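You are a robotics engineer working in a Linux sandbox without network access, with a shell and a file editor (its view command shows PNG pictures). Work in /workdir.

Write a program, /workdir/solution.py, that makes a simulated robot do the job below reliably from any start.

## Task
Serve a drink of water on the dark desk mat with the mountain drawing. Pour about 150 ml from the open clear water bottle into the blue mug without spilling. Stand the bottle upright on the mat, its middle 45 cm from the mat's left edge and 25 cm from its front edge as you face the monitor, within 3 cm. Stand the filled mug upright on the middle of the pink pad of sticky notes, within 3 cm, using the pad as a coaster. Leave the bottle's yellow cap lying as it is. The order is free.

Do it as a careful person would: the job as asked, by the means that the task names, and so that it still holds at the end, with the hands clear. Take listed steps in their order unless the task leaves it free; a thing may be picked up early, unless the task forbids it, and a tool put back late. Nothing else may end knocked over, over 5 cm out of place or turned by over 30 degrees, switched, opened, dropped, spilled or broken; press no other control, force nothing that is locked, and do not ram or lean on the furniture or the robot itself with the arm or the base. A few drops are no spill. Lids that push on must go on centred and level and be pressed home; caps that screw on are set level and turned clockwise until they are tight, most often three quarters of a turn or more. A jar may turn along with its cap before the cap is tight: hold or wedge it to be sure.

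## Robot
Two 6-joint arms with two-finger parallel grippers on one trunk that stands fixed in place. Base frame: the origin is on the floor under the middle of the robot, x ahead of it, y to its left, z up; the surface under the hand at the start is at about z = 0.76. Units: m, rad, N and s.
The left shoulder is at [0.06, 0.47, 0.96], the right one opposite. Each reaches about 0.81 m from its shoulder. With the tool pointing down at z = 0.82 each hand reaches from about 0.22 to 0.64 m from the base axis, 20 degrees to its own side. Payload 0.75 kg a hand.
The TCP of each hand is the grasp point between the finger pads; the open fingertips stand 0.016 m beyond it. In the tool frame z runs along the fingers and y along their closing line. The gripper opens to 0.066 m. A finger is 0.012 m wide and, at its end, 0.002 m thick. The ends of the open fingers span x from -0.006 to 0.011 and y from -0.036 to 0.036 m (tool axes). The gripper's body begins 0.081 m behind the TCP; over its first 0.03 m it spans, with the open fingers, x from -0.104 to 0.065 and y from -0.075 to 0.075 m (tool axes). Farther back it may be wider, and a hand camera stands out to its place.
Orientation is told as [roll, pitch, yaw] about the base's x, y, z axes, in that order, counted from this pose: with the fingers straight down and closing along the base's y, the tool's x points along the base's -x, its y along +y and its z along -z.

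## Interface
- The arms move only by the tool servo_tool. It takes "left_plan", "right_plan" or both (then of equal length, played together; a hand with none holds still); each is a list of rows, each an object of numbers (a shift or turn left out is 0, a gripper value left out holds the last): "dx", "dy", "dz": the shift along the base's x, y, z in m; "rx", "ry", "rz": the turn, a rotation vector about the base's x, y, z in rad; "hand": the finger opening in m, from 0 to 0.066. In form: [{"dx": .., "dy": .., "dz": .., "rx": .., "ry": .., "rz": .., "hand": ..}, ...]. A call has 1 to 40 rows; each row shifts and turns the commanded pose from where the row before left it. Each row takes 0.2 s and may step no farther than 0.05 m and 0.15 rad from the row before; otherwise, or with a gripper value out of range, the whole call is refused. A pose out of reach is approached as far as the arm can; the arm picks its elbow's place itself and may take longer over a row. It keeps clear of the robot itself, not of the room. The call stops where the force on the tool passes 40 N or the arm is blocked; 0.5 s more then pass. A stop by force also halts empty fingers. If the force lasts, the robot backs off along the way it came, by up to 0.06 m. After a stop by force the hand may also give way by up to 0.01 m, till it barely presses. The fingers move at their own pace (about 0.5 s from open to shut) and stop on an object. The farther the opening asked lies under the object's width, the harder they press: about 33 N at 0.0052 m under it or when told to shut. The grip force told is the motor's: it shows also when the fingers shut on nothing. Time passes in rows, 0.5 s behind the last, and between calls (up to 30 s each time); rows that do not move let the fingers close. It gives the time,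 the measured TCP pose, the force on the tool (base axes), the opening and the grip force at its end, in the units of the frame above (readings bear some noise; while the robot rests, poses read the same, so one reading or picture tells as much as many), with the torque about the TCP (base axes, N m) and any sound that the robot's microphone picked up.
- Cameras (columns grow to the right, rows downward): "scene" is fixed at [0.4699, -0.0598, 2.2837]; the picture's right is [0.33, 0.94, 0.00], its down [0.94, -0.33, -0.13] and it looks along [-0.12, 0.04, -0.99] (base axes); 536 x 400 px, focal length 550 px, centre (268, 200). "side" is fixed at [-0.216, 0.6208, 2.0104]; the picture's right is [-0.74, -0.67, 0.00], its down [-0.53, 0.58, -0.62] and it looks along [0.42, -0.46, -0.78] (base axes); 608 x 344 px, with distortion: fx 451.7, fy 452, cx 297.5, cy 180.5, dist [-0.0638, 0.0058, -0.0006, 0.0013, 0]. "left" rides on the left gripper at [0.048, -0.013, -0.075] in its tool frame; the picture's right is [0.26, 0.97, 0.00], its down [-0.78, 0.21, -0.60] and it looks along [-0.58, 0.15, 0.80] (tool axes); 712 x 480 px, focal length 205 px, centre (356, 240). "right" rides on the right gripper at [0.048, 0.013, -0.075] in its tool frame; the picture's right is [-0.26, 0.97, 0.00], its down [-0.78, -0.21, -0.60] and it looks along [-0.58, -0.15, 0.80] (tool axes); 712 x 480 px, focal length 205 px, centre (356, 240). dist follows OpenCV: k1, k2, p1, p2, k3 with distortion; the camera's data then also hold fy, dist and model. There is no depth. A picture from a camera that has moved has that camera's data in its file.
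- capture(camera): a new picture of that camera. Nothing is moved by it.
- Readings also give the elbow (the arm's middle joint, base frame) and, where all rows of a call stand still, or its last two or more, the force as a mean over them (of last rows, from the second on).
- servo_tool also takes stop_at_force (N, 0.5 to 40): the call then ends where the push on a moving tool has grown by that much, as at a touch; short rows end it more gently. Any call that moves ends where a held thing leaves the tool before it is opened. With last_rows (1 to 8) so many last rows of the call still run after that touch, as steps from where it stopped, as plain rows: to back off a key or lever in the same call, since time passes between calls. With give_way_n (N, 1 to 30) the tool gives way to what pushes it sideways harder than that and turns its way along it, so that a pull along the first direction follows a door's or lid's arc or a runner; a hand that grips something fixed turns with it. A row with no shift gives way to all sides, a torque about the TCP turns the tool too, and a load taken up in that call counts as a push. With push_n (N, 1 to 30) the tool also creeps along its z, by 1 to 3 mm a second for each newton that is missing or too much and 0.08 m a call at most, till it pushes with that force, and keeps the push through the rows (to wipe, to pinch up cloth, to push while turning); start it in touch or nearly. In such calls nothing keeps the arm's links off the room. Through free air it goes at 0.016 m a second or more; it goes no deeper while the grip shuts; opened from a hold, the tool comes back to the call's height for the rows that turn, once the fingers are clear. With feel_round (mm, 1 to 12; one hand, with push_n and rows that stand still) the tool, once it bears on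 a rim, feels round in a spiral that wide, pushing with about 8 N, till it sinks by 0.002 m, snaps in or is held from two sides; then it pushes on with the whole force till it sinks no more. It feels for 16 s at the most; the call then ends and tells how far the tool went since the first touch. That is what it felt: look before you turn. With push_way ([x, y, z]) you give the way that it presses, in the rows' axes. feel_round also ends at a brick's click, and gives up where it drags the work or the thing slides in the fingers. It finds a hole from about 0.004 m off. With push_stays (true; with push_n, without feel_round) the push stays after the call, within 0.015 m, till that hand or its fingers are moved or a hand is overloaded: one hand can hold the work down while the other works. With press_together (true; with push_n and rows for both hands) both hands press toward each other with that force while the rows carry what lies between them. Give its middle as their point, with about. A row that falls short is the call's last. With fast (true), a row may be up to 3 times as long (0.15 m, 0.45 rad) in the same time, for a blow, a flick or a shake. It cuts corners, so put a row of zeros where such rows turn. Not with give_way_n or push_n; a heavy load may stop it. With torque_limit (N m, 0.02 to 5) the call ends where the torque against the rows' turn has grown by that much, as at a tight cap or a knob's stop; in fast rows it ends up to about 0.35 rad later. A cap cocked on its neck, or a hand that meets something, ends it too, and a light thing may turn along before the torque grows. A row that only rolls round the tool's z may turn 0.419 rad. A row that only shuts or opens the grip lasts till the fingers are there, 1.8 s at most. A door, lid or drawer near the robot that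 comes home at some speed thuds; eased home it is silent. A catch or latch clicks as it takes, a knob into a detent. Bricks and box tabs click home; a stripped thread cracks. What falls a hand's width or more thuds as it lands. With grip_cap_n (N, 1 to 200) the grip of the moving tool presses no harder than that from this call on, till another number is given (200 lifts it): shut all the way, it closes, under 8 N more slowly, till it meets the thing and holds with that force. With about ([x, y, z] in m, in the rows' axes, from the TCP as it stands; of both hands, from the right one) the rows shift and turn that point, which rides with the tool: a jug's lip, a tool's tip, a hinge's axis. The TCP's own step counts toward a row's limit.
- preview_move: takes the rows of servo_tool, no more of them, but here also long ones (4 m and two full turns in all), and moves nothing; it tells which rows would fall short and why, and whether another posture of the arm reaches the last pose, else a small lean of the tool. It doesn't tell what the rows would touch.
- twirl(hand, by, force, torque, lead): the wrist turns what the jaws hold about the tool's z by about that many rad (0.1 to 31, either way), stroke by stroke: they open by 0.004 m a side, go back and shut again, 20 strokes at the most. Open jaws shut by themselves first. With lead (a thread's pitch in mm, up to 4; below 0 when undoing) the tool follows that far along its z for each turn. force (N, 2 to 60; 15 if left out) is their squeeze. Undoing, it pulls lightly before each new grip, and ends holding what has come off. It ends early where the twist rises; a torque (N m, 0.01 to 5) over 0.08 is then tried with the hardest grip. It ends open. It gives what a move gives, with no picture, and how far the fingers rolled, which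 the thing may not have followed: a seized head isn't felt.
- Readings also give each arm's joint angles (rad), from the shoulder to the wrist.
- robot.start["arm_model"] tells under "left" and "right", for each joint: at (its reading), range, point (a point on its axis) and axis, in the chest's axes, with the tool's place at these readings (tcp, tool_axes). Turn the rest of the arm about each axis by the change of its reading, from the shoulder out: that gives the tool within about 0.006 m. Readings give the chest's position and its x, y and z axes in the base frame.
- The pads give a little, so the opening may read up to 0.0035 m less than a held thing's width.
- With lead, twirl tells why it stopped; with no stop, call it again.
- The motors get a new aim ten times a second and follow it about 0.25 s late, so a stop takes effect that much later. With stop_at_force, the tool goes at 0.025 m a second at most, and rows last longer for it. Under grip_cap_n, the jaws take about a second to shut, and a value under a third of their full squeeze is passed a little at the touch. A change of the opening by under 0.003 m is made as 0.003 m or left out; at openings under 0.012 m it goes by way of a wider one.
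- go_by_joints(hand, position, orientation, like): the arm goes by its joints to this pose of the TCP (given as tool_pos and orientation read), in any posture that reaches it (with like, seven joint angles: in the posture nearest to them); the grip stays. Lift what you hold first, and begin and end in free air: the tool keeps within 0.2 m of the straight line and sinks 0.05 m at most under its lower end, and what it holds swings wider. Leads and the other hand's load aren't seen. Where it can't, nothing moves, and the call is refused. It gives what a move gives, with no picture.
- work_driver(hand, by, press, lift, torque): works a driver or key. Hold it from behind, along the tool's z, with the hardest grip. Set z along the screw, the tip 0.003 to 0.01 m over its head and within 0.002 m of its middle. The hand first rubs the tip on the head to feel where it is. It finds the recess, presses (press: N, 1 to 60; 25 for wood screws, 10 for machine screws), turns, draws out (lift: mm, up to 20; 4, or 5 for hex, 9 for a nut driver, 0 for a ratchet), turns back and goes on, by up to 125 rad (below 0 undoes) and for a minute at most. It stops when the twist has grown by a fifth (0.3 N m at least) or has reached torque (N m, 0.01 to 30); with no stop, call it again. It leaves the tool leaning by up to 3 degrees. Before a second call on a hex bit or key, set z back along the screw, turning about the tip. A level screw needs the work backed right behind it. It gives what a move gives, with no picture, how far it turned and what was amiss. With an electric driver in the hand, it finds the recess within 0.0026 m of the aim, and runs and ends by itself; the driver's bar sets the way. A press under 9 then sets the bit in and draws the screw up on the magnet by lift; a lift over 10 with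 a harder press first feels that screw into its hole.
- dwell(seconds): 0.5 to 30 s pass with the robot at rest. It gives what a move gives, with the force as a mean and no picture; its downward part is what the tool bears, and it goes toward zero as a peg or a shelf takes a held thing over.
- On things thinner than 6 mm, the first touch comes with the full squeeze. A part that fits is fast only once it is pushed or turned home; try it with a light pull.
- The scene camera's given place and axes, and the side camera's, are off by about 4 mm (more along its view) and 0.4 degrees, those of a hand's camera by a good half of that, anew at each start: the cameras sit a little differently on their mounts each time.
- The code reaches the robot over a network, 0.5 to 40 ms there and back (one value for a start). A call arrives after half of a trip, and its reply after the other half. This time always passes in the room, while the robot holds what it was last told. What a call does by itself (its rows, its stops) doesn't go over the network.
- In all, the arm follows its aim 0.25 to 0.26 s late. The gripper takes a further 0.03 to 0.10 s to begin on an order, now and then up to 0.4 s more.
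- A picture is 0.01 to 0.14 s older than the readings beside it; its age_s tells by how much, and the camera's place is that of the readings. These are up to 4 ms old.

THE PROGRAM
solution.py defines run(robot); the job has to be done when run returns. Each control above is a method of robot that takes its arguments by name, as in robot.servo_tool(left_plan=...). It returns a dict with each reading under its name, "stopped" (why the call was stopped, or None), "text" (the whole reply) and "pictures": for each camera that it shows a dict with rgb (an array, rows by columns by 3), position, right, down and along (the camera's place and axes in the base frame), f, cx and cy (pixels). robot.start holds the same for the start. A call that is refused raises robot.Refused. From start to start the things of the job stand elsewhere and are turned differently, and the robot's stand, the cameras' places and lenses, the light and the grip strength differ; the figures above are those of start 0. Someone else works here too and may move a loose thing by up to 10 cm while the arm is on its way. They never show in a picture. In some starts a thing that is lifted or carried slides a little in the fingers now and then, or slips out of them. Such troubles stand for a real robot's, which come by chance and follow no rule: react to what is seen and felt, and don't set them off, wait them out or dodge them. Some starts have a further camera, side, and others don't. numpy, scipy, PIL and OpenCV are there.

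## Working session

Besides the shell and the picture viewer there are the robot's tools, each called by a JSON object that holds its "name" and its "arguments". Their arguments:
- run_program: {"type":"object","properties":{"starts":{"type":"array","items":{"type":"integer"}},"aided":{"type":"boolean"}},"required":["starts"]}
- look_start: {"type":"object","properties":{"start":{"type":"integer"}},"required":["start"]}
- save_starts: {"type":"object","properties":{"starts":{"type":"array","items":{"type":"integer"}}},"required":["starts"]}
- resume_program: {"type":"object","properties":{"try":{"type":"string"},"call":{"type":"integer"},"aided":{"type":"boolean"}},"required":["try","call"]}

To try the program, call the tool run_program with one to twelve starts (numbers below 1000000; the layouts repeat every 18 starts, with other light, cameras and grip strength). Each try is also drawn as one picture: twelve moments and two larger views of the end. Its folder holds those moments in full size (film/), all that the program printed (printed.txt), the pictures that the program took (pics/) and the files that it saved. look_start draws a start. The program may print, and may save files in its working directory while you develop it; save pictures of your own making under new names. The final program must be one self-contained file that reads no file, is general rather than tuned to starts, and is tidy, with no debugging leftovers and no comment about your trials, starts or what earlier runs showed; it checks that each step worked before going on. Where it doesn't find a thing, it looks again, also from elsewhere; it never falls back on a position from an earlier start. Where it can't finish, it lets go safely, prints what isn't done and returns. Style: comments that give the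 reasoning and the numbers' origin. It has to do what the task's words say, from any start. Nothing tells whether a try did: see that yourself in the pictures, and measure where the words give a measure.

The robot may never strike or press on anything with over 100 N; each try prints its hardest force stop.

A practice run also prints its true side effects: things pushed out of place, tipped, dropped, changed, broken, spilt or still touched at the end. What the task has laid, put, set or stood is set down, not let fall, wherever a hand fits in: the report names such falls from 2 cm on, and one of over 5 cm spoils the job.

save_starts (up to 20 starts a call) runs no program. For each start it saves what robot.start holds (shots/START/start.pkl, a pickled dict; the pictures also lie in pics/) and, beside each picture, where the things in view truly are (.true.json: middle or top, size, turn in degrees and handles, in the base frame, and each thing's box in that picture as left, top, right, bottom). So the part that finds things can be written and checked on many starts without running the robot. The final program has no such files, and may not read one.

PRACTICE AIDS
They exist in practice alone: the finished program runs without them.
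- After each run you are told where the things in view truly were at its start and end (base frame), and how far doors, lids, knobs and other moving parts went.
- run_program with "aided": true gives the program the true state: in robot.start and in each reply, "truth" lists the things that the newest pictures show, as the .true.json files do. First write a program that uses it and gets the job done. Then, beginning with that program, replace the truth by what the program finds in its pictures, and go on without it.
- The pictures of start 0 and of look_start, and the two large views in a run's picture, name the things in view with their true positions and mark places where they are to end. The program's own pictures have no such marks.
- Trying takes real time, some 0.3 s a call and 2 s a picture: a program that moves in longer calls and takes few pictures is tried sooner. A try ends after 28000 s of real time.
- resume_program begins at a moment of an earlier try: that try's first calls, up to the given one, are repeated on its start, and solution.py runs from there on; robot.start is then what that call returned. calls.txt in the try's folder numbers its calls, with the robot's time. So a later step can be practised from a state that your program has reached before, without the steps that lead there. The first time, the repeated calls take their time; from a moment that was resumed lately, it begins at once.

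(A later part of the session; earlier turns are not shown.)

```bash
cd /workdir; cat src/p2_plan.py
```

```text
# ---------------------------------------------------------------------------------------------
# The arms' geometry, as robot.start["arm_model"] tells it. A stance is a pose written as
# (x, y, z, azimuth, pitch, roll): the fingers point along the azimuth, down by the pitch, and
# the hand is rolled to the left about that level line. All functions take stacks of them.
# ---------------------------------------------------------------------------------------------
SHOULDER = {"left": np.array([0.06, 0.47, 0.96]), "right": np.array([0.06, -0.47, 0.96])}
UPPER_ARM, FOREARM, WRIST_TO_TCP = np.hypot(0.3, 0.06), 0.3, 0.1997
TOOL_DOWN = np.diag([-1.0, 1.0, -1.0])                       # tool axes at orientation zero
TOOL_AHEAD = np.array([[0, 0, 1.0], [0, 1, 0], [-1, 0, 0]])  # and with the fingers along x
WIDE_OPEN = 0.066

# The wrist bends down for grips from above and up for grips from the side. Straight, it would
# have to spin round, so the two postures are changed between only at the resting place.
BENT_DOWN, BENT_UP = 1, -1


def about(axis, angle):
    """Rotation matrices about the base's x (0), y (1) or z (2)."""
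    angle = np.asarray(angle, float)
    matrix, i, j = np.zeros(angle.shape + (3, 3)), (axis + 1) % 3, (axis + 2) % 3
    matrix[..., axis, axis] = 1
    matrix[..., i, i] = matrix[..., j, j] = np.cos(angle)
    matrix[..., j, i], matrix[..., i, j] = np.sin(angle), -np.sin(angle)
    return matrix


def stance_of(pos, azimuth, pitch, roll=0.0):
    x, y, z = np.moveaxis(np.asarray(pos), -1, 0)
    return np.stack(np.broadcast_arrays(x, y, z, azimuth, pitch, roll), -1)


def pose_of(stance):
    azimuth, pitch, roll = np.moveaxis(stance[..., 3:], -1, 0)
    return stance[..., :3], about(2, azimuth) @ about(0, -roll) @ about(1, pitch) @ TOOL_AHEAD


def shifted(stance, shift):
    shift = np.asarray(shift)
    return stance + np.concatenate([shift, np.zeros_like(shift)], -1)


def joints_of(hand, wrist, pos, axes):
    """Waist, rise of the upper arm, bend of the elbow, and the wrist's roll, bend and roll."""
    reach = pos - WRIST_TO_TCP * axes[..., 2] - SHOULDER[hand]
    length = np.linalg.norm(reach, axis=-1)
    corner = lambda near, far: np.arccos(np.clip(
        (near ** 2 + length ** 2 - far ** 2) / (2 * near * length), -1, 1))
    rise = np.arcsin(reach[..., 2] / length) + corner(UPPER_ARM, FOREARM)
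    bend = corner(UPPER_ARM, FOREARM) + corner(FOREARM, UPPER_ARM)
    rest = about(1, rise - bend) @ about(2, -bearing(reach)) @ axes @ TOOL_AHEAD.T
    return np.stack([bearing(reach), rise, bend,
                     np.arctan2(wrist * rest[..., 1, 0], -wrist * rest[..., 2, 0]),
                     wrist * np.arccos(np.clip(rest[..., 0, 0], -1, 1)),
                     np.arctan2(wrist * rest[..., 0, 1], wrist * rest[..., 0, 2])], -1)


def elbow_of(hand, joints):
    upper_arm = about(2, joints[..., 0]) @ about(1, -joints[..., 1])
    return SHOULDER[hand] + UPPER_ARM * upper_arm[..., 0]


def pose_from_joints(hand, joints):
    waist, rise, bend, first_roll, wrist_bend, last_roll = np.moveaxis(joints, -1, 0)
    forearm = about(2, waist) @ about(1, bend - rise)
    axes = forearm @ about(0, first_roll) @ about(1, wrist_bend) @ about(0, last_roll) @ TOOL_AHEAD
    return elbow_of(hand, joints) + FOREARM * forearm[..., 0] + WRIST_TO_TCP * axes[..., 2], axes


def joint_margin(joints):
    """Radians left to the nearest end of a joint's range. A nearly straight elbow or wrist
    counts as an end, since small moves of the tool swing these joints widely there."""
    low = np.array([-3.05, 0.16, 0.45, -3.05, -1.83, -3.05])
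    high = np.array([3.05, 3.18, 2.90, 3.05, 2.20, 3.05])
    to_ends = np.minimum(joints - low, high - joints).min(-1)
    return np.minimum(to_ends, np.abs(joints[..., 4]) - 0.15)


def hand_balls(opening):
    """Balls (x, y, z, radius) in the tool frame that cover the fingers, the rail they run on,
    the cameras on both sides and the wrist."""
    finger = np.array([(0.003, 0.002, 0.010, 0.008), (0.002, 0.008, -0.010, 0.014),
                       (0.0, 0.013, -0.035, 0.021), (0.0, 0.008, -0.058, 0.027)])
    rail = [(x, y, -0.083, 0.017) for x in (-0.025, 0.025) for y in (0.02, 0.06)]
    half = np.vstack([finger + [0, opening / 2, 0, 0], rail, (-0.085, 0.007, -0.106, 0.023)])
    middle = [(0.046, 0, -0.085, 0.022), (-0.08, 0, -0.12, 0.028), (0, 0, -0.125, 0.045),
              (0, 0, -0.165, 0.038), (0, 0, -WRIST_TO_TCP, 0.038)]
    return np.vstack([half, half * [1, -1, 1, 1], middle])


def placed_balls(balls, pos, axes):
    centres = pos[..., None, :] + balls[:, :3] @ np.swapaxes(axes, -1, -2)
    return np.concatenate([centres, np.broadcast_to(balls[:, 3:], centres.shape[:-1] + (1,))], -1)


def arm_balls(hand, joints, opening):
    """The hand's balls and the forearm's, in the base frame."""
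    balls = placed_balls(hand_balls(opening), *pose_from_joints(hand, joints))
    elbow = np.concatenate([elbow_of(hand, joints), np.full(joints.shape[:-1] + (1,), 0.045)], -1)
    share = np.array([0.15, 0.3, 0.5, 0.75])[:, None]
    forearm = balls[..., -1:, :] * (1 - share) + elbow[..., None, :] * share
    return np.concatenate([balls, forearm], -2)


def gap_between(balls, others):
    """The least gap between each stack of balls and one list of others."""
    a, b = balls[..., :3], others[:, :3]
    squares = np.sum(a * a, -1)[..., None] + np.sum(b * b, -1) - 2 * a @ b.T
    return (np.sqrt(np.abs(squares)) - balls[..., 3:] - others[:, 3]).min((-1, -2))


# ---------------------------------------------------------------------------------------------
# Grips, and the room that the desk leaves for them
# ---------------------------------------------------------------------------------------------
MUG_OPENING = 0.030  # leaves 13 mm on both sides of the mug's wall
CARRY_HEIGHT = 0.03  # clears the cap and the pad, and a thing that slips has not far to fall
PLACED = 0.02  # of the task's 3 cm; the rest is for the error of measuring it
PARTS = {"mug": ("mug", "handle"), "bottle": ("bottle",)}
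NEEDED, AMPLE = 0.012, 0.035  # least room for a move that the camera has checked; plenty of room


def stands_on(foot, place):
    return foot is not None and place is not None and level_distance(foot, place) < PLACED


def apart(place, neighbour, wanted, most):
    """The place, moved by no more than most so as to have the wanted distance from a neighbour."""
    lack = wanted - level_distance(place, neighbour)
    return place + np.clip(lack, 0, most) * heading(bearing(place - neighbour))


@dataclass
class Grip:
    """How a thing sits in a hand: its foot, its axis and its balls, in the tool frame."""
    name: str
    foot: np.ndarray
    axis: np.ndarray
    balls: np.ndarray

    @classmethod
    def seen(cls, name, thing, pose):
        foot, axis = pose[1].T @ (thing[0] - pose[0]), pose[1].T @ thing[1]
        profile = {"bottle": [(0.02, 0.033), (0.055, 0.033), (0.09, 0.033), (0.125, 0.033),
                              (0.15, 0.030), (0.175, 0.021), (0.2, 0.016)],
                   "mug": [(0.025, 0.043), (0.07, 0.043)]}[name]
        return cls(name, foot, axis, np.array([(*(foot + h * axis), r) for h, r in profile]))

    @classmethod
    def planned(cls, name, foot, pitch):
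        """For a hand at the origin and azimuth zero, with the thing upright on this foot."""
        return cls.seen(name, (np.array(foot), UP), pose_of(stance_of(np.zeros(3), 0.0, pitch)))

    @property
    def loose(self):
        """Whether it has slid so far that it had better be taken anew: the mug hangs by its very
        rim, or the bottle sits so that the hand would crowd the mug in pouring."""
        height = -self.foot @ self.axis
        if self.name == "mug":
            return height > MUG_H
        return height > GRIP_HEIGHT + 0.022 or self.axis @ BOTTLE_GRIP.axis < np.cos(deg(12))

    def thing(self, pose):
        return pose[0] + pose[1] @ self.foot, pose[1] @ self.axis

    def stance(self, foot, azimuth, tilt=0.0):
        """The stance that has the thing's foot here, upright or tilted to the left."""
        x, y, z = TOOL_AHEAD @ self.axis
        angles = stance_of(np.zeros(3), azimuth, np.arctan2(-x, z), tilt - np.arcsin(y))
        return shifted(angles, foot - pose_of(angles)[1] @ self.foot)


# The bottle is held at its label, above its weight, with its axis just inside the pads; the
# 15 degrees keep the wrist off the robot's platform. The mug's wall is pinched 17 mm under the
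# rim, with the mug to either side. Leaning the hand gives more reach, but the flat fingers then
# lie across the wall's curve, so each pitch comes with a cost, in m of room.
GRIP_HEIGHT = 0.09
BOTTLE_GRIP = Grip.planned("bottle", (-0.005, 0.0008, -GRIP_HEIGHT), deg(15))
OFF_BOTTLE = 0.07  # this far up from the grip, and then back, the fingers are clear of it
MUG_GRIPS = [(Grip.planned("mug", (0, side * (MUG_R + MUG_BORE) / 2, -0.078), deg(pitch)), cost)
             for pitch, cost in ((90, 0.0), (76, 0.007), (62, 0.015), (50, 0.04))
             for side in (1, -1)]


@dataclass
class Desk:
    """Where everything stands: foot points in the map, and the bearing of the mug's handle."""
    middle: np.ndarray
    goal: np.ndarray
    pad: np.ndarray = None
    cap: np.ndarray = None
    bottle: np.ndarray = None
    mug: np.ndarray = None
    handle: float = 0.0
    squeeze: float = 0.0  # how much of the NEEDED room is given up, where there is no other way

    def footing(self, place):
        """The point on the mat or on the pad where a mug at this place stands."""
        on_pad = self.pad is not None and level_distance(place, self.pad) < PAD_HALF
        return np.r_[place[:2], MAT_Z + PAD_H * on_pad]

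    # The mug and the bottle need 87 mm from axis to axis, and the bottle lands up to 15 mm off
    # its aim. Where the pad lies that near to the goal, each gives way by part of its 3 cm.
    @property
    def bottle_aim(self):
        return apart(self.goal, self.pad, 0.11, 0.008)

    @property
    def mug_aim(self):
        on_pad = self.footing(self.pad)
        return apart(on_pad, self.bottle, 0.097, 0.012 * stands_on(self.bottle, self.goal))

    def handle_post(self, mug, handle):
        return mug + (HANDLE_OUT - 0.018) * heading(handle)

    def gap(self, balls, skip=()):
        """The least gap between each stack of balls and the things not named in skip."""
        posts = [("mug", self.mug, MUG_R, MUG_H), ("pad", self.pad, 1.3 * PAD_HALF, PAD_H),
                 ("handle", self.handle_post(self.mug, self.handle), 0.018, 0.088),
                 ("bottle", self.bottle, BOTTLE_R, 0.165), ("bottle", self.bottle, 0.018, BOTTLE_H),
                 ("cap", self.cap, CAP_R, CAP_H), ("mat", self.middle, 9.0, 0.0)]
        # The furniture is fixed to the mat's place: the shelf with all that is on it, the
        # monitor, and the charger on the mat's far right. Last comes the robot's own platform.
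        x, y, _ = self.middle
        boxes = [((x + 0.165, -9, 0), (9, 9, 1.01)),
                 ((x + 0.25, -9, 0), (9, 9, 9)),
                 ((x + 0.105, y - 0.415, 0), (9, y - 0.205, 0.815)),
                 ((-9, -0.62, 0), (0.18, 0.62, 0.833))]
        centres, z = balls[..., :3], balls[..., 2]
        beyond = [np.stack([level_distance(centres, foot) - radius, z - foot[2] - height], -1)
                  for name, foot, radius, height in posts if name not in skip and foot is not None]
        beyond += [np.maximum(np.array(low) - centres, centres - high) for low, high in boxes]
        distances = [np.linalg.norm(np.maximum(part, 0), axis=-1) + np.minimum(part.max(-1), 0)
                     for part in beyond]
        return (np.min(distances, 0) - balls[..., 3]).min(-1) + self.squeeze

    def room(self, hand, wrist, stances, opening, grip=None, skip=(), others=None):
        """The least gap of the arm and what it holds at each stance. A tenth of the joints'
        margin counts as a gap too, so that NEEDED also covers the readings' error of 6 degrees."""
        pos, axes = pose_of(stances)
        joints = joints_of(hand, wrist, pos, axes)
        balls = arm_balls(hand, joints, opening)
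        if grip is not None:
            skip += PARTS[grip.name]
        gaps = [joint_margin(joints) / 10, self.gap(balls, skip)]
        if grip is not None:
            load = placed_balls(grip.balls, pos, axes)
            gaps.append(self.gap(load, skip + ("mat", "pad")))
            balls = np.concatenate([balls, load], -2)
        if others is not None:
            gaps.append(gap_between(balls, others))
        return np.min(gaps, 0)

    def free_spots(self, name, near):
        """Places on the bare mat for this thing, with 3 cm to spare all round and clear of the
        bottle's goal; the nearest come first."""
        spots = grid(self.middle - [0.02, 0, 0], (0.12, 0.36), MAT_Z, 0.04).reshape(-1, 3)
        spots = np.vstack([np.clip(near, spots[0], spots[-1]), spots])
        spots = spots[np.argsort(level_distance(spots, near))]
        balls = np.c_[spots, np.full(len(spots), MUG_R)][:, None]
        gaps = self.gap(balls, PARTS[name] + ("mat",))
        return spots[(gaps > 0.03) & (level_distance(spots, self.goal) > 0.11)]


# ---------------------------------------------------------------------------------------------
# Plans. Each tries a fan of azimuths and takes the one with the most room, up to AMPLE; small
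# costs, counted in m of room, then decide among equals. None means that there is no way.
# ---------------------------------------------------------------------------------------------
def best_of(room, cost):
    """The index and merit of the best choice, or None if none has the room that is needed."""
    merit = np.where(room >= NEEDED, np.minimum(room, AMPLE) - cost, -np.inf)
    index = np.unravel_index(merit.argmax(), merit.shape)
    return (index, merit[index]) if np.isfinite(merit[index]) else None


def fan(hand, place, widest, step):
    """Azimuths around the line from the shoulder to this place, and how far off it they are."""
    off = deg(np.arange(-widest, widest + 1, step))
    return bearing(place - SHOULDER[hand]) + off, np.abs(off)


def standing_room(desk, grip, foot):
    """The room for the thing itself, just above this foot. Where it stands already, it fits."""
    if level_distance(foot, getattr(desk, grip.name)) < 0.001:
        return AMPLE
    body = placed_balls(grip.balls, *pose_of(grip.stance(foot + CARRY_HEIGHT * UP, 0.0)))
    return desk.gap(body, PARTS[grip.name] + ("mat", "pad", "cap"))


def bottle_approach(grip, foot, azimuth, back):
    """The stance this far short of the grip. Beyond 7 cm it rises, for a better view of the mat."""
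    back = np.asarray(back)[..., None]
    rise = 0.7 * np.maximum(back - 0.07, 0)
    return shifted(grip.stance(foot, azimuth), rise * UP - back * heading(azimuth))


def plan_bottle_azimuth(desk, foot, grip=BOTTLE_GRIP):
    """From where the right hand can reach in to, and back out from, the bottle standing here."""
    azimuths, off = fan("right", foot, 70, 5)
    way_in = bottle_approach(grip, foot, azimuths[:, None], [0, 0.035, 0.07, 0.105, 0.14])
    way_out = bottle_approach(grip, foot + OFF_BOTTLE * UP, azimuths[:, None], [0, OFF_BOTTLE])
    stances = np.concatenate([way_in, way_out], 1)
    room = desk.room("right", BENT_UP, stances, WIDE_OPEN, skip=("bottle",)).min(1)
    best = best_of(np.minimum(room, standing_room(desk, grip, foot)), 0.005 * off)
    return best and azimuths[best[0]]


def bottle_can_go(desk):
    """Whether the bottle can be both taken where it is and stood on its place."""
    places = desk.bottle, desk.bottle_aim
    return all(plan_bottle_azimuth(desk, foot) is not None for foot in places)


# The way of the bottle's lip as it tilts: degrees, distance short of the mug's axis, height over
# the mug's foot. It is the lowest way that keeps the hand and the bottle 15 mm off the mug and
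# 25 mm off the mat, and from 55 degrees on, before a full bottle runs, it is over the opening.
LIP_WAY = np.array([(0, 0.135, 0.240), (20, 0.095, 0.235), (40, 0.048, 0.205), (55, 0.018, 0.170),
                    (62, 0.013, 0.150), (68, 0.012, 0.135), (76, 0.012, 0.126), (84, 0.012, 0.121),
                    (92, 0.011, 0.117), (110, 0.010, 0.117)])
FIRST_TILT, LAST_TILT = deg(58), deg(102)


def pouring_stance(grip, mug, azimuth, tilt):
    short, height = (np.interp(tilt, deg(LIP_WAY[:, 0]), LIP_WAY[:, k])[..., None] for k in (1, 2))
    left, sin, cos = heading(azimuth + np.pi / 2), np.sin(tilt)[..., None], np.cos(tilt)[..., None]
    lip = mug + height * UP - short * left
    foot = lip - BOTTLE_H * (cos * UP + sin * left) - MOUTH_R * (cos * left - sin * UP)
    return grip.stance(foot, azimuth, tilt)


def pouring_way(desk, grip, azimuth, tilts, mouth_error):
    """Stances for the grip as it truly is. They make up for the mouth's error, and are raised
    as far as the hand needs: a bottle that has slid has its lip nearer to the hand. The error
    may be the hand's or the bottle's, so the hand is reckoned both with it and without."""
    error = mouth_error * np.minimum(tilts / FIRST_TILT, 1)[:, None]
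    stances = pouring_stance(grip, desk.mug - error, azimuth, tilts)
    stances = shifted(stances, np.arange(0, 0.041, 0.002)[:, None, None] * UP)
    gaps = np.min([desk.gap(placed_balls(hand_balls(0.06), *pose_of(hand)), ("bottle",))
                   for hand in (stances, shifted(stances, error))], 0)
    return stances[np.argmax(gaps >= np.minimum(gaps.max(0), NEEDED), 0), np.arange(len(tilts))]


def watching_stance(mug, side, distance):
    """The left hand with its camera on this side of the mug, 50 degrees above the rim: it sees
    the far wall down to the floor, and the bottle's mouth between the fingers."""
    camera = mug + MUG_H * UP + distance * (np.cos(deg(50)) * heading(side) + np.sin(deg(50)) * UP)
    angles = stance_of(np.zeros(3), side - np.pi, deg(60))
    return shifted(angles, camera - pose_of(angles)[1] @ [0.048, -0.013, -0.075])


def plan_pour(desk):
    """The right hand's azimuth, the left hand's stance, and their merit."""
    if not bottle_can_go(desk):
        return None
    azimuths, off = fan("right", desk.mug, 70, 5)
    tilts = np.linspace(0, LAST_TILT, 12)
    stances = pouring_stance(BOTTLE_GRIP, desk.mug, azimuths[:, None], tilts)
    room = desk.room("right", BENT_UP, stances, 0.06, BOTTLE_GRIP, skip=("mug", "cap")).min(1)
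    # The straighter the elbow, the more force the joints' friction reads as: 20 N at a bend of
    # 1.5 rad, but over 30 N at 0.9 rad, which is too near the 40 N that stop a move.
    bend = joints_of("right", BENT_UP, *pose_of(stances))[..., 2].min(1)
    cost = 0.005 * off + 0.1 * np.maximum(1.35 - bend, 0)
    while (pour := best_of(room, cost)) is not None:
        way = pose_of(stances[pour[0]])
        swept = np.concatenate([arm_balls("right", joints_of("right", BENT_UP, *way), 0.06),
                                placed_balls(BOTTLE_GRIP.balls, *way)], 1).reshape(-1, 4)
        aside, distance = deg(np.arange(-60, 26, 5)), np.array([0.18, 0.20, 0.22])[:, None]
        # The left hand faces the bottle's mouth, best from 25 degrees aside and from nearby.
        sides = azimuths[pour[0]] + np.pi / 2 + aside
        watches = watching_stance(desk.mug, sides, distance[..., None])
        watch = best_of(desk.room("left", BENT_DOWN, watches, WIDE_OPEN, others=swept),
                        0.004 * np.abs(aside + deg(25)) + 0.3 * (distance - 0.18))
        if watch is not None:
            return azimuths[pour[0]], watches[watch[0]], min(pour[1], watch[1])
        room[pour[0]] = 0
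    return None


def mug_room(desk, hand, grip, foot):
    """Azimuths at which this hand could hold the mug standing here, and the room at each."""
    azimuths, off = fan(hand, foot, 150, 15)
    stances = grip.stance(foot + np.array([0, 0.09])[:, None] * UP, azimuths[:, None])
    room = desk.room(hand, BENT_DOWN, stances, MUG_OPENING, skip=("mug", "handle")).min(1)
    return azimuths, off, np.minimum(room, standing_room(desk, grip, foot))


def handle_room(desk, foot, handles):
    balls = np.concatenate([desk.handle_post(foot + 0.055 * UP, handles),
                            np.full(handles.shape + (1,), 0.02)], -1)
    return desk.gap(balls[..., None, :], ("mug", "handle"))


@dataclass
class Carry:
    hand: str
    grip: Grip
    taking: float   # the azimuths at which the mug is taken
    setting: float  # and set down
    target: np.ndarray
    handle: float   # as it will point at the target
    merit: float


def plan_carry(desk, target):
    """The best hand, grip and azimuth for taking the mug to the target."""
    plans = []
    for hand in SHOULDER:
        for grip, cost in MUG_GRIPS:
            taking, taking_off, taking_room = mug_room(desk, hand, grip, desk.mug)
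            setting, setting_off, setting_room = mug_room(desk, hand, grip, target)
            # The outer finger must pass the handle by.
            from_handle = wrap(bearing(grip.stance(np.zeros(3), taking)) - desk.handle)
            taking_room[np.abs(from_handle) < deg(55)] = 0
            twist = setting - taking[:, None]
            room = np.minimum(np.minimum(taking_room[:, None], setting_room),
                              handle_room(desk, target, desk.handle + twist))
            off = taking_off[:, None] + setting_off
            best = best_of(room, cost + 0.004 * np.abs(twist) + 0.002 * off)
            if best is not None:
                (i, j), merit = best
                handle = desk.handle + twist[i, j]
                plans.append(Carry(hand, grip, taking[i], setting[j], target, handle, merit))
    return max(plans, key=lambda plan: plan.merit, default=None)


def plan_mug_to_pad(desk):
    """The carry to the pad or, where neither hand reaches both places, to a spot between."""
    direct = plan_carry(desk, desk.mug_aim)
    if direct is not None:
        return direct
    best, best_merit = None, -np.inf
    for spot in relay_spots(desk):
        first = plan_carry(desk, spot)
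        second = first and plan_carry(replace(desk, mug=spot, handle=first.handle), desk.mug_aim)
        if second and min(first.merit, second.merit) > best_merit:
            best, best_merit = first, min(first.merit, second.merit)
    return best


def relay_spots(desk):
    """Free spots, from the one nearest to where both hands work well outward."""
    return desk.free_spots("mug", (0.33, 0.03, MAT_Z))[:16]


def plan_before_pour(desk):
    """The carry that should come before the pour, or None to pour where the mug stands. Filling
    it on the pad is best, as no water is carried then. Next comes filling it where it is, and
    last at a spot between, which takes two carries."""
    def merit_at(mug, handle):
        then = replace(desk, mug=mug, handle=handle)
        pour = plan_pour(then)
        if pour is None:
            return -np.inf
        if stands_on(mug, desk.pad):
            return pour[2]
        then.bottle = desk.bottle_aim
        onward = plan_carry(then, then.mug_aim)
        return min(pour[2], onward.merit if onward else -0.05) - 0.006

    best, best_merit = None, merit_at(desk.mug, desk.handle)
    targets = [(desk.mug_aim, 0.0)] + [(spot, 0.008) for spot in relay_spots(desk)]
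    for target, cost in targets:
        if cost and best_merit > 0.008:
            break
        carry = None if stands_on(desk.mug, target) else plan_carry(desk, target)
        merit = min(carry.merit, merit_at(target, carry.handle)) - cost if carry else -np.inf
        if merit > best_merit:
            best, best_merit = carry, merit
    return best


def plan_route(room_at, start, end, spread):
    """Stances along a short way from start to end that keeps AMPLE room where it can, bent at
    two places by about spread; None if it is tighter than NEEDED and than its own ends."""
    if room_at(end) < 0:
        return None
    share = np.linspace(0, 3, 31)
    blend = np.maximum(1 - np.abs(share[:, None] - np.arange(4)), 0)
    straight = start + (end - start) * np.linspace(0, 1, 4)[:, None]

    def ways(bends):
        return blend @ (straight + np.pad(bends.reshape(-1, 2, 6), ((0, 0), (1, 1), (0, 0))))

    def score(bends):
        # A step with no room at all costs eleven times its length; the worst place counts extra.
        stances = ways(bends)
        steps = np.linalg.norm(np.diff(stances, axis=1) * [1, 1, 1, 0.1, 0.1, 0.1], axis=-1)
        lack = (np.maximum(AMPLE - room_at(stances), 0) / AMPLE) ** 2
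        return -np.sum(steps * (1 + 5 * (lack[:, 1:] + lack[:, :-1])), 1) - 2 * lack.max(1)

    way = ways(np.zeros(12))[0]
    for scale in (1, 2):
        room = room_at(way)
        if room.min() >= min(AMPLE if scale == 1 else NEEDED, room[0], room[-1]) - 0.002:
            return way
        way = ways(climb(score, np.zeros(12), np.tile(spread, 2) * scale + 1e-6, 7, 100)[0])[0]
    room = room_at(way)
    return way if room.min() >= min(NEEDED, room[0], room[-1]) - 0.002 else None
```

```bash
cd /workdir; sed -n 1,360p src/p3_job.py
```

```text
# ---------------------------------------------------------------------------------------------
# An arm
# ---------------------------------------------------------------------------------------------
class Setback(Exception):
    """Something is not as planned. The job goes on from a fresh look at the desk."""


class Blocked(Setback):
    """A move has ended at the force limit, or makes no headway."""


class DeadEnd(Setback):
    """With the hands at rest, no next step is to be found."""


# Paces, in m for each row of 0.2 s. A turn counts as the way of a point at LEVER from its axis.
BRISK, STEADY, GENTLE = 0.03, 0.014, 0.008
LEVER = 0.25

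# Friction lets each joint trail its command by about this angle, in the way that it last moved.
SLACK = np.array([0.002, 0.016, 0.007, 0.005, 0.005, 0.005])

# What the opening reads on the 64 mm bottle, which gives, and on the mug's 5 mm wall, whose
# curve holds leaning fingers up to 10 mm apart.
HELD_WIDTH = {"bottle": (0.048, 0.064), "mug": (0.002, 0.014)}

# Resting places: beside the mat, out of the overhead camera's way and higher than the bottle.
REST = {("left", BENT_DOWN): stance_of((0.24, 0.55, 1.06), deg(-30), deg(90)),
        ("right", BENT_DOWN): stance_of((0.24, -0.55, 1.06), deg(10), deg(90)),
        ("right", BENT_UP): stance_of((0.37, -0.61, 1.06), deg(-24), deg(2))}


class Arm:
    """One arm with its camera. Its true pose is that of the joints as read plus offsets, which
    each look at the mat renews; they change less from pose to pose than the tool's error does."""

    def __init__(self, robot, hand):
        self.robot, self.hand = robot, hand
        self.offsets, self.slack, self.lead = np.zeros(6), SLACK, np.zeros(6)
        self.grip = None
        self.note(robot.start)
        self.camera = self.in_tool_frame(robot.start["pictures"][hand])
        self.first_joints = self.joints

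    def note(self, reply):
        self.reply = reply
        self.width = reply[self.hand + "_gripper_width"]
        self.wrist = BENT_DOWN if reply[self.hand + "_joint angles"][5] > 0 else BENT_UP
        axes = Rotation.from_euler("xyz", reply[self.hand + "_orientation"]).as_matrix() @ TOOL_DOWN
        pos = np.array(reply[self.hand + "_tool_pos"])
        self.joints = joints_of(self.hand, self.wrist, pos, axes)
        if self.grip is not None:
            low, high = HELD_WIDTH[self.grip.name]
            if not low < self.width < high:
                name, self.grip = self.grip.name, None
                raise Setback(f"the {name} is not in the {self.hand} hand")
        if why := reply["stopped"]:
            self.lead = np.zeros(6)  # a stop resets the command to where the arm is
            raise (Blocked if "force" in why else Setback)(why)

    @property
    def pose(self):
        return pose_from_joints(self.hand, self.joints + self.offsets)

    @property
    def stance(self):
        pos, axes = self.pose
        azimuth, roll, pitch = Rotation.from_matrix(axes @ TOOL_AHEAD.T).as_euler("ZXY")
        return stance_of(pos, azimuth, pitch, -roll)

    @property
    def load(self):
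        """The foot and axis of what the hand holds."""
        return self.grip.thing(self.pose)

    @property
    def resting(self):
        return np.linalg.norm(self.pose[0] - REST[self.hand, self.wrist][:3]) < 0.04

    def picture(self):
        return self.robot.capture(camera=self.hand)["pictures"][self.hand]

    def in_tool_frame(self, picture):
        view, (pos, axes) = View(picture), pose_from_joints(self.hand, self.joints)
        return view.placed(axes.T @ (view.pos - pos), axes.T @ view.axes)

    def find_camera(self):
        """Correct the camera's place on the hand, from two pictures of the open fingers."""
        error = mount_error([self.camera, self.in_tool_frame(self.picture())])
        self.camera = self.camera.moved(error, np.eye(3))

    def mounted(self, view, joints):
        pos, axes = pose_from_joints(self.hand, joints + self.offsets)
        return view.placed(pos + axes @ self.camera.pos, axes @ self.camera.axes)

    def view(self):
        return self.mounted(View(self.picture()), self.joints)

    def correct(self, pose, joints):
        """Note that the hand truly had this pose when its joints read so."""
        self.offsets = wrap(joints_of(self.hand, self.wrist, *pose) - joints)

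    def locate(self, mat, view, joints):
        """The view, located on the mat if enough of that shows. The readings are up to 8 degrees
        off; once corrected, they drift by less than 3."""
        view = self.mounted(view, joints)
        for span in (3, 8) if self.offsets.any() else (8,):
            located = mat.locate(view, span)
            if located is not None:
                axes = located.axes @ self.camera.axes.T
                self.correct((located.pos - axes @ self.camera.pos, axes), joints)
                return located
        return view

    def look(self, mat):
        return self.locate(mat, View(self.picture()), self.joints)

    def send(self, rows):
        for first in range(0, len(rows), 40):
            self.note(self.robot.servo_tool(**{self.hand + "_plan": rows[first:first + 40]}))

    def set_opening(self, opening):
        if abs(self.width - opening) > 0.003:
            self.send([{"hand": opening}])

    def follow(self, pos, axes):
        """Play a row for each pose. The command leads each joint by its slack; the lead builds
        up over the first few millimetres, so that a tiny correction does not overshoot."""
        way = joints_of(self.hand, self.wrist, pos, axes) - self.offsets
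        way = np.unwrap(np.vstack([self.joints, way]), axis=0)
        leads = [self.lead]
        for step in np.diff(way, axis=0):
            leads.append(np.clip(leads[-1] + 3 * step, -self.slack, self.slack))
        pos, axes = pose_from_joints(self.hand, way + leads)
        rows = []
        for shift, rotation in zip(np.diff(pos, axis=0), map(turn_between, axes, axes[1:])):
            parts = 1 + int(max(np.linalg.norm(shift) / 0.048, np.linalg.norm(rotation) / 0.145))
            values = (np.r_[shift, rotation] / parts).tolist()
            rows += [dict(zip(("dx", "dy", "dz", "rx", "ry", "rz"), values))] * parts
        self.lead = leads[-1]
        self.send(rows)
        return way[-1] - way[0], wrap(self.joints - way[0]), leads[-1] - leads[0]

    def learn_slack(self, asked, moved, added):
        """After a short move in free air: a joint that has moved is at the end of its slack,
        and where it turned back, it misses its aim by twice the error of that slack."""
        went = (np.abs(moved) > 0.001) & (moved * asked > 0)
        turned_back = went & (np.abs(added) > self.slack)
        short_by = turned_back * (asked - moved) * np.sign(asked)
        self.slack = np.clip(self.slack + 0.4 * short_by, 0.4 * SLACK, 1.6 * SLACK)
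        within_slack = np.clip(self.lead, -0.7 * self.slack, 0.7 * self.slack)
        self.lead = np.where(went, np.sign(asked) * self.slack, within_slack)

    def move(self, stances, pace):
        """From where the hand is, through these stances. With the arm stretched out, friction
        alone may read as 40 N, so only a second stop is taken for an obstacle."""
        stances = np.atleast_2d(stances)
        try:
            self.glide(stances, pace)
        except Blocked:
            away = stances - self.stance
            away[:, 3:] = LEVER * wrap(away[:, 3:])
            self.glide(stances[np.linalg.norm(away, axis=1).argmin():], min(pace, STEADY))

    def glide(self, stances, pace):
        """Cut the way through these stances into rows of an even pace, and play them."""
        pos, axes = (np.concatenate([now[None], then])
                     for now, then in zip(self.pose, pose_of(stances)))
        turns = Rotation.from_matrix(axes)
        steps = np.maximum(np.linalg.norm(np.diff(pos, axis=0), axis=1),
                           LEVER * (turns[1:] * turns[:-1].inv()).magnitude())
        along = np.r_[0, np.cumsum(steps + 1e-9)]
        at = np.linspace(0, along[-1], 2 + int(along[-1] / pace))[1:]
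        outcome = self.follow(np.stack([np.interp(at, along, part) for part in pos.T], -1),
                              Slerp(along, turns)(at).as_matrix())
        if along[-1] < 0.02:  # over a longer way the arm's sag changes too
            self.learn_slack(*outcome)

    def settle(self, stance, pace):
        """Move there and make up what the soft joints leave over: to 3 mm and a degree."""
        pos, axes = pose_of(stance)
        for _ in range(4):
            before = np.linalg.norm(self.pose[0] - pos)
            self.move(stance, pace)
            off = np.linalg.norm(self.pose[0] - pos)
            if off < 0.003 and np.linalg.norm(turn_between(axes, self.pose[1])) < deg(1):
                return
            if off > max(0.012, 0.6 * before):
                raise Blocked(f"the {self.hand} hand does not get to its place")

    def change_posture(self, wrist):
        """Bend the wrist the other way; only for an empty hand at its resting place."""
        pos, axes = pose_of(REST[self.hand, wrist])
        like = list(self.reply[self.hand + "_joint angles"][:4]) + [0.0, float(wrist), 0.0]
        orientation = Rotation.from_matrix(axes @ TOOL_DOWN.T).as_euler("xyz")
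        self.note(self.robot.go_by_joints(hand=self.hand, position=pos.tolist(),
                                          orientation=orientation.tolist(), like=like))
        if self.wrist != wrist:
            raise Setback(f"the {self.hand} wrist has not changed its posture")

    def take(self, name, thing):
        """Shut the fingers on a thing that stands there; the opening tells if they have it."""
        self.send([{"hand": 0.0}])
        self.grip = Grip.seen(name, thing, self.pose)
        self.note(self.reply)

    def lower_and_release(self, floor):
        """Lower the load until it stands at about this height. Friction hides the touch from
        the force reading, so it is told by the hand staying behind its command."""
        stalls = 0
        for _ in range(14):
            pos, axes = self.pose
            with suppress(Blocked):
                self.follow((pos - 0.004 * UP)[None], axes[None])
            stalls = stalls + 1 if pos[2] - self.pose[0][2] < 0.0015 else 0
            if stalls >= (2 if self.load[0][2] < floor + 0.005 else 4):
                break
        name, self.grip = self.grip.name, None
        self.set_opening(MUG_OPENING if name == "mug" else WIDE_OPEN)


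# ---------------------------------------------------------------------------------------------
# The job
# ---------------------------------------------------------------------------------------------
MOVED = 0.015    # a thing that shows this far from its place has been moved; fits are good to 5 mm
ENOUGH_ML = 138  # below this the drink is topped up
ROUNDS = 18      # the longest plan takes four; the rest are for setbacks
LEG = 0.13       # a load is looked at after this much way

# Least qualities: each is about two thirds of the least that the thing scores in full view.
FINDERS = {"pad": (find_pad, 0.45), "cap": (find_cap, 0.6), "mug": (find_mug, 0.42),
           "bottle": (find_bottle, 0.11)}
CLOSE_FITS = {"mug": (fit_mug, 0.45), "bottle": (fit_bottle, 0.9)}
RIM_SEEN = 0.3


class Job:
    def __init__(self, robot):
        self.robot = robot
        self.arms = {hand: Arm(robot, hand) for hand in SHOULDER}
        self.left, self.right = self.arms["left"], self.arms["right"]
        self.desk = self.mat = None
        self.height_error = 0.0
        self.poured, self.mug_carried = 0.0, False
        self.tilt = 0.0
        self.dry_tilt = FIRST_TILT  # a tilt at which the bottle is known not to run yet
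        self.mouth_error = np.zeros(3)  # where its mouth is seen, less where it should be

    # Seeing ----------------------------------------------------------------------------------
    def overhead(self):
        view = View(self.robot.capture(camera="scene")["pictures"]["scene"])
        return view.moved(self.height_error * UP, np.eye(3))

    def map_desk(self):
        """Clear the overhead camera's view, find the mat and locate both hands on it."""
        for arm in self.arms.values():
            arm.move(REST[arm.hand, BENT_DOWN], BRISK)
            arm.set_opening(WIDE_OPEN)
        view = self.overhead()
        found = find_mat(view) or find_mat(View(self.robot.start["pictures"]["scene"]))
        if found is None:
            raise Setback("the desk mat is not to be seen")
        middle, yaw, self.height_error = found
        self.mat = MatMap(view.moved(self.height_error * UP, np.eye(3)), middle)
        # The robot faces the monitor, so the mat's front edge is at -x and its left at +y.
        goal = (middle + (BOTTLE_FROM_FRONT - MAT_HALF[0]) * heading(yaw)
                + (MAT_HALF[1] - BOTTLE_FROM_LEFT) * heading(yaw + np.pi / 2))
        self.desk = Desk(middle, goal)
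        for arm in self.arms.values():
            arm.find_camera()
            arm.locate(self.mat, arm.camera, arm.first_joints)
            if not arm.offsets.any():
                arm.look(self.mat)

    def spot(self, view, name):
        """Where a thing stands, if it shows clearly anywhere on the mat."""
        finder, limit = FINDERS[name]
        # The search ends where the shelf begins, since there are pink and yellow things on it.
        centre, half = self.desk.middle - [0.035, 0, 0], MAT_HALF + [0, 0.03]
        foot, quality = finder(view, centre, half)
        if quality < limit or np.any(np.abs(foot - centre)[:2] > half):
            return None
        if name != "mug":
            return foot
        foot, quality = fit_rim(view, foot)
        if self.desk.footing(foot)[2] > MAT_Z:
            foot, quality = fit_rim(view, find_mug(view, foot, 0.03, PAD_H)[0])
        return foot if quality > RIM_SEEN else None

    def views_from_elsewhere(self):
        """The overhead view, then as many more as are asked for, from the hands above the mat."""
        yield self.overhead()
        yield self.overhead()
        for arm, side in ((self.left, 1), (self.right, -1)):
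            self.take_posture(arm, BENT_DOWN)
            for out in (0.25, 0.05):
                y = np.clip(self.desk.middle[1] + side * out, *sorted([-0.05 * side, 0.4 * side]))
                arm.move(stance_of((0.3, y, 1.08), deg(-20 * side), deg(90)), BRISK)
                yield arm.look(self.mat)
            arm.move(REST[arm.hand, BENT_DOWN], BRISK)

    def survey(self):
        """Find everything anew, with both hands at rest."""
        desk, missing = self.desk, ["pad", "mug", "bottle"]
        for count, view in enumerate(self.views_from_elsewhere()):
            if count == 0:
                desk.cap = self.spot(view, "cap")
            for name in list(missing):
                if (foot := self.spot(view, name)) is not None:
                    setattr(desk, name, foot)
                    missing.remove(name)
                    if name == "mug":
                        desk.handle = find_handle(view, foot)
            # The mug hides a pad that it stands on.
            if "pad" in missing and "mug" not in missing and desk.footing(desk.mug)[2] > MAT_Z:
                missing.remove("pad")
            if not missing:
                break
        for arm in self.arms.values():
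            self.park(arm)
        if missing:
            raise DeadEnd(f"no upright {' or '.join(missing)} is to be seen")

    def keep_track(self):
        """Note what has been moved since; a thing that an arm hides is taken to have stayed."""
        view = self.overhead()
        held = [arm.grip.name for arm in self.arms.values() if arm.grip is not None]
        for name in FINDERS:
            foot, known = None if name in held else self.spot(view, name), getattr(self.desk, name)
            if foot is not None and (known is None or level_distance(foot, known) > MOVED):
                print(f"The {name} now stands at {foot[:2].round(3)}.")
                setattr(self.desk, name, foot)
                if name == "mug":
                    self.desk.handle = find_handle(view, foot)

    def confirm_mug(self, view, expected):
        """Measure the mug in a hand's view; it has to stand where the plan has it."""
        found, _ = find_mug(view, expected, 0.03, expected[2] - MAT_Z)
        foot, quality = max((fit_rim(view, start) for start in (found, self.desk.mug)),
                            key=itemgetter(1))
        if quality < RIM_SEEN or level_distance(foot, expected) > MOVED:
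            raise Setback("the mug is not where it was")
        self.desk.mug = foot

    def sight_bottle(self, spread):
        """The bottle's pose in the right hand's view, within about spread of its known place."""
        known = self.desk.bottle
        bottle, quality = fit_bottle(self.right.view(), (known, UP), spread)
        if quality < CLOSE_FITS["bottle"][1] or np.linalg.norm(bottle[0] - known) > MOVED + spread:
            raise Setback("the bottle is not where it was")
        return bottle

    def check_load(self, arm):
        """See how the load sits in the fingers now: it sags there, and it may have slid."""
        name = arm.grip.name
        view = arm.look(self.mat) if arm.wrist == BENT_DOWN else arm.view()
        (fit, limit), (foot, axis) = CLOSE_FITS[name], arm.load
        thing, quality = max((fit(view, (foot - slid * axis, axis), 0.004)
```

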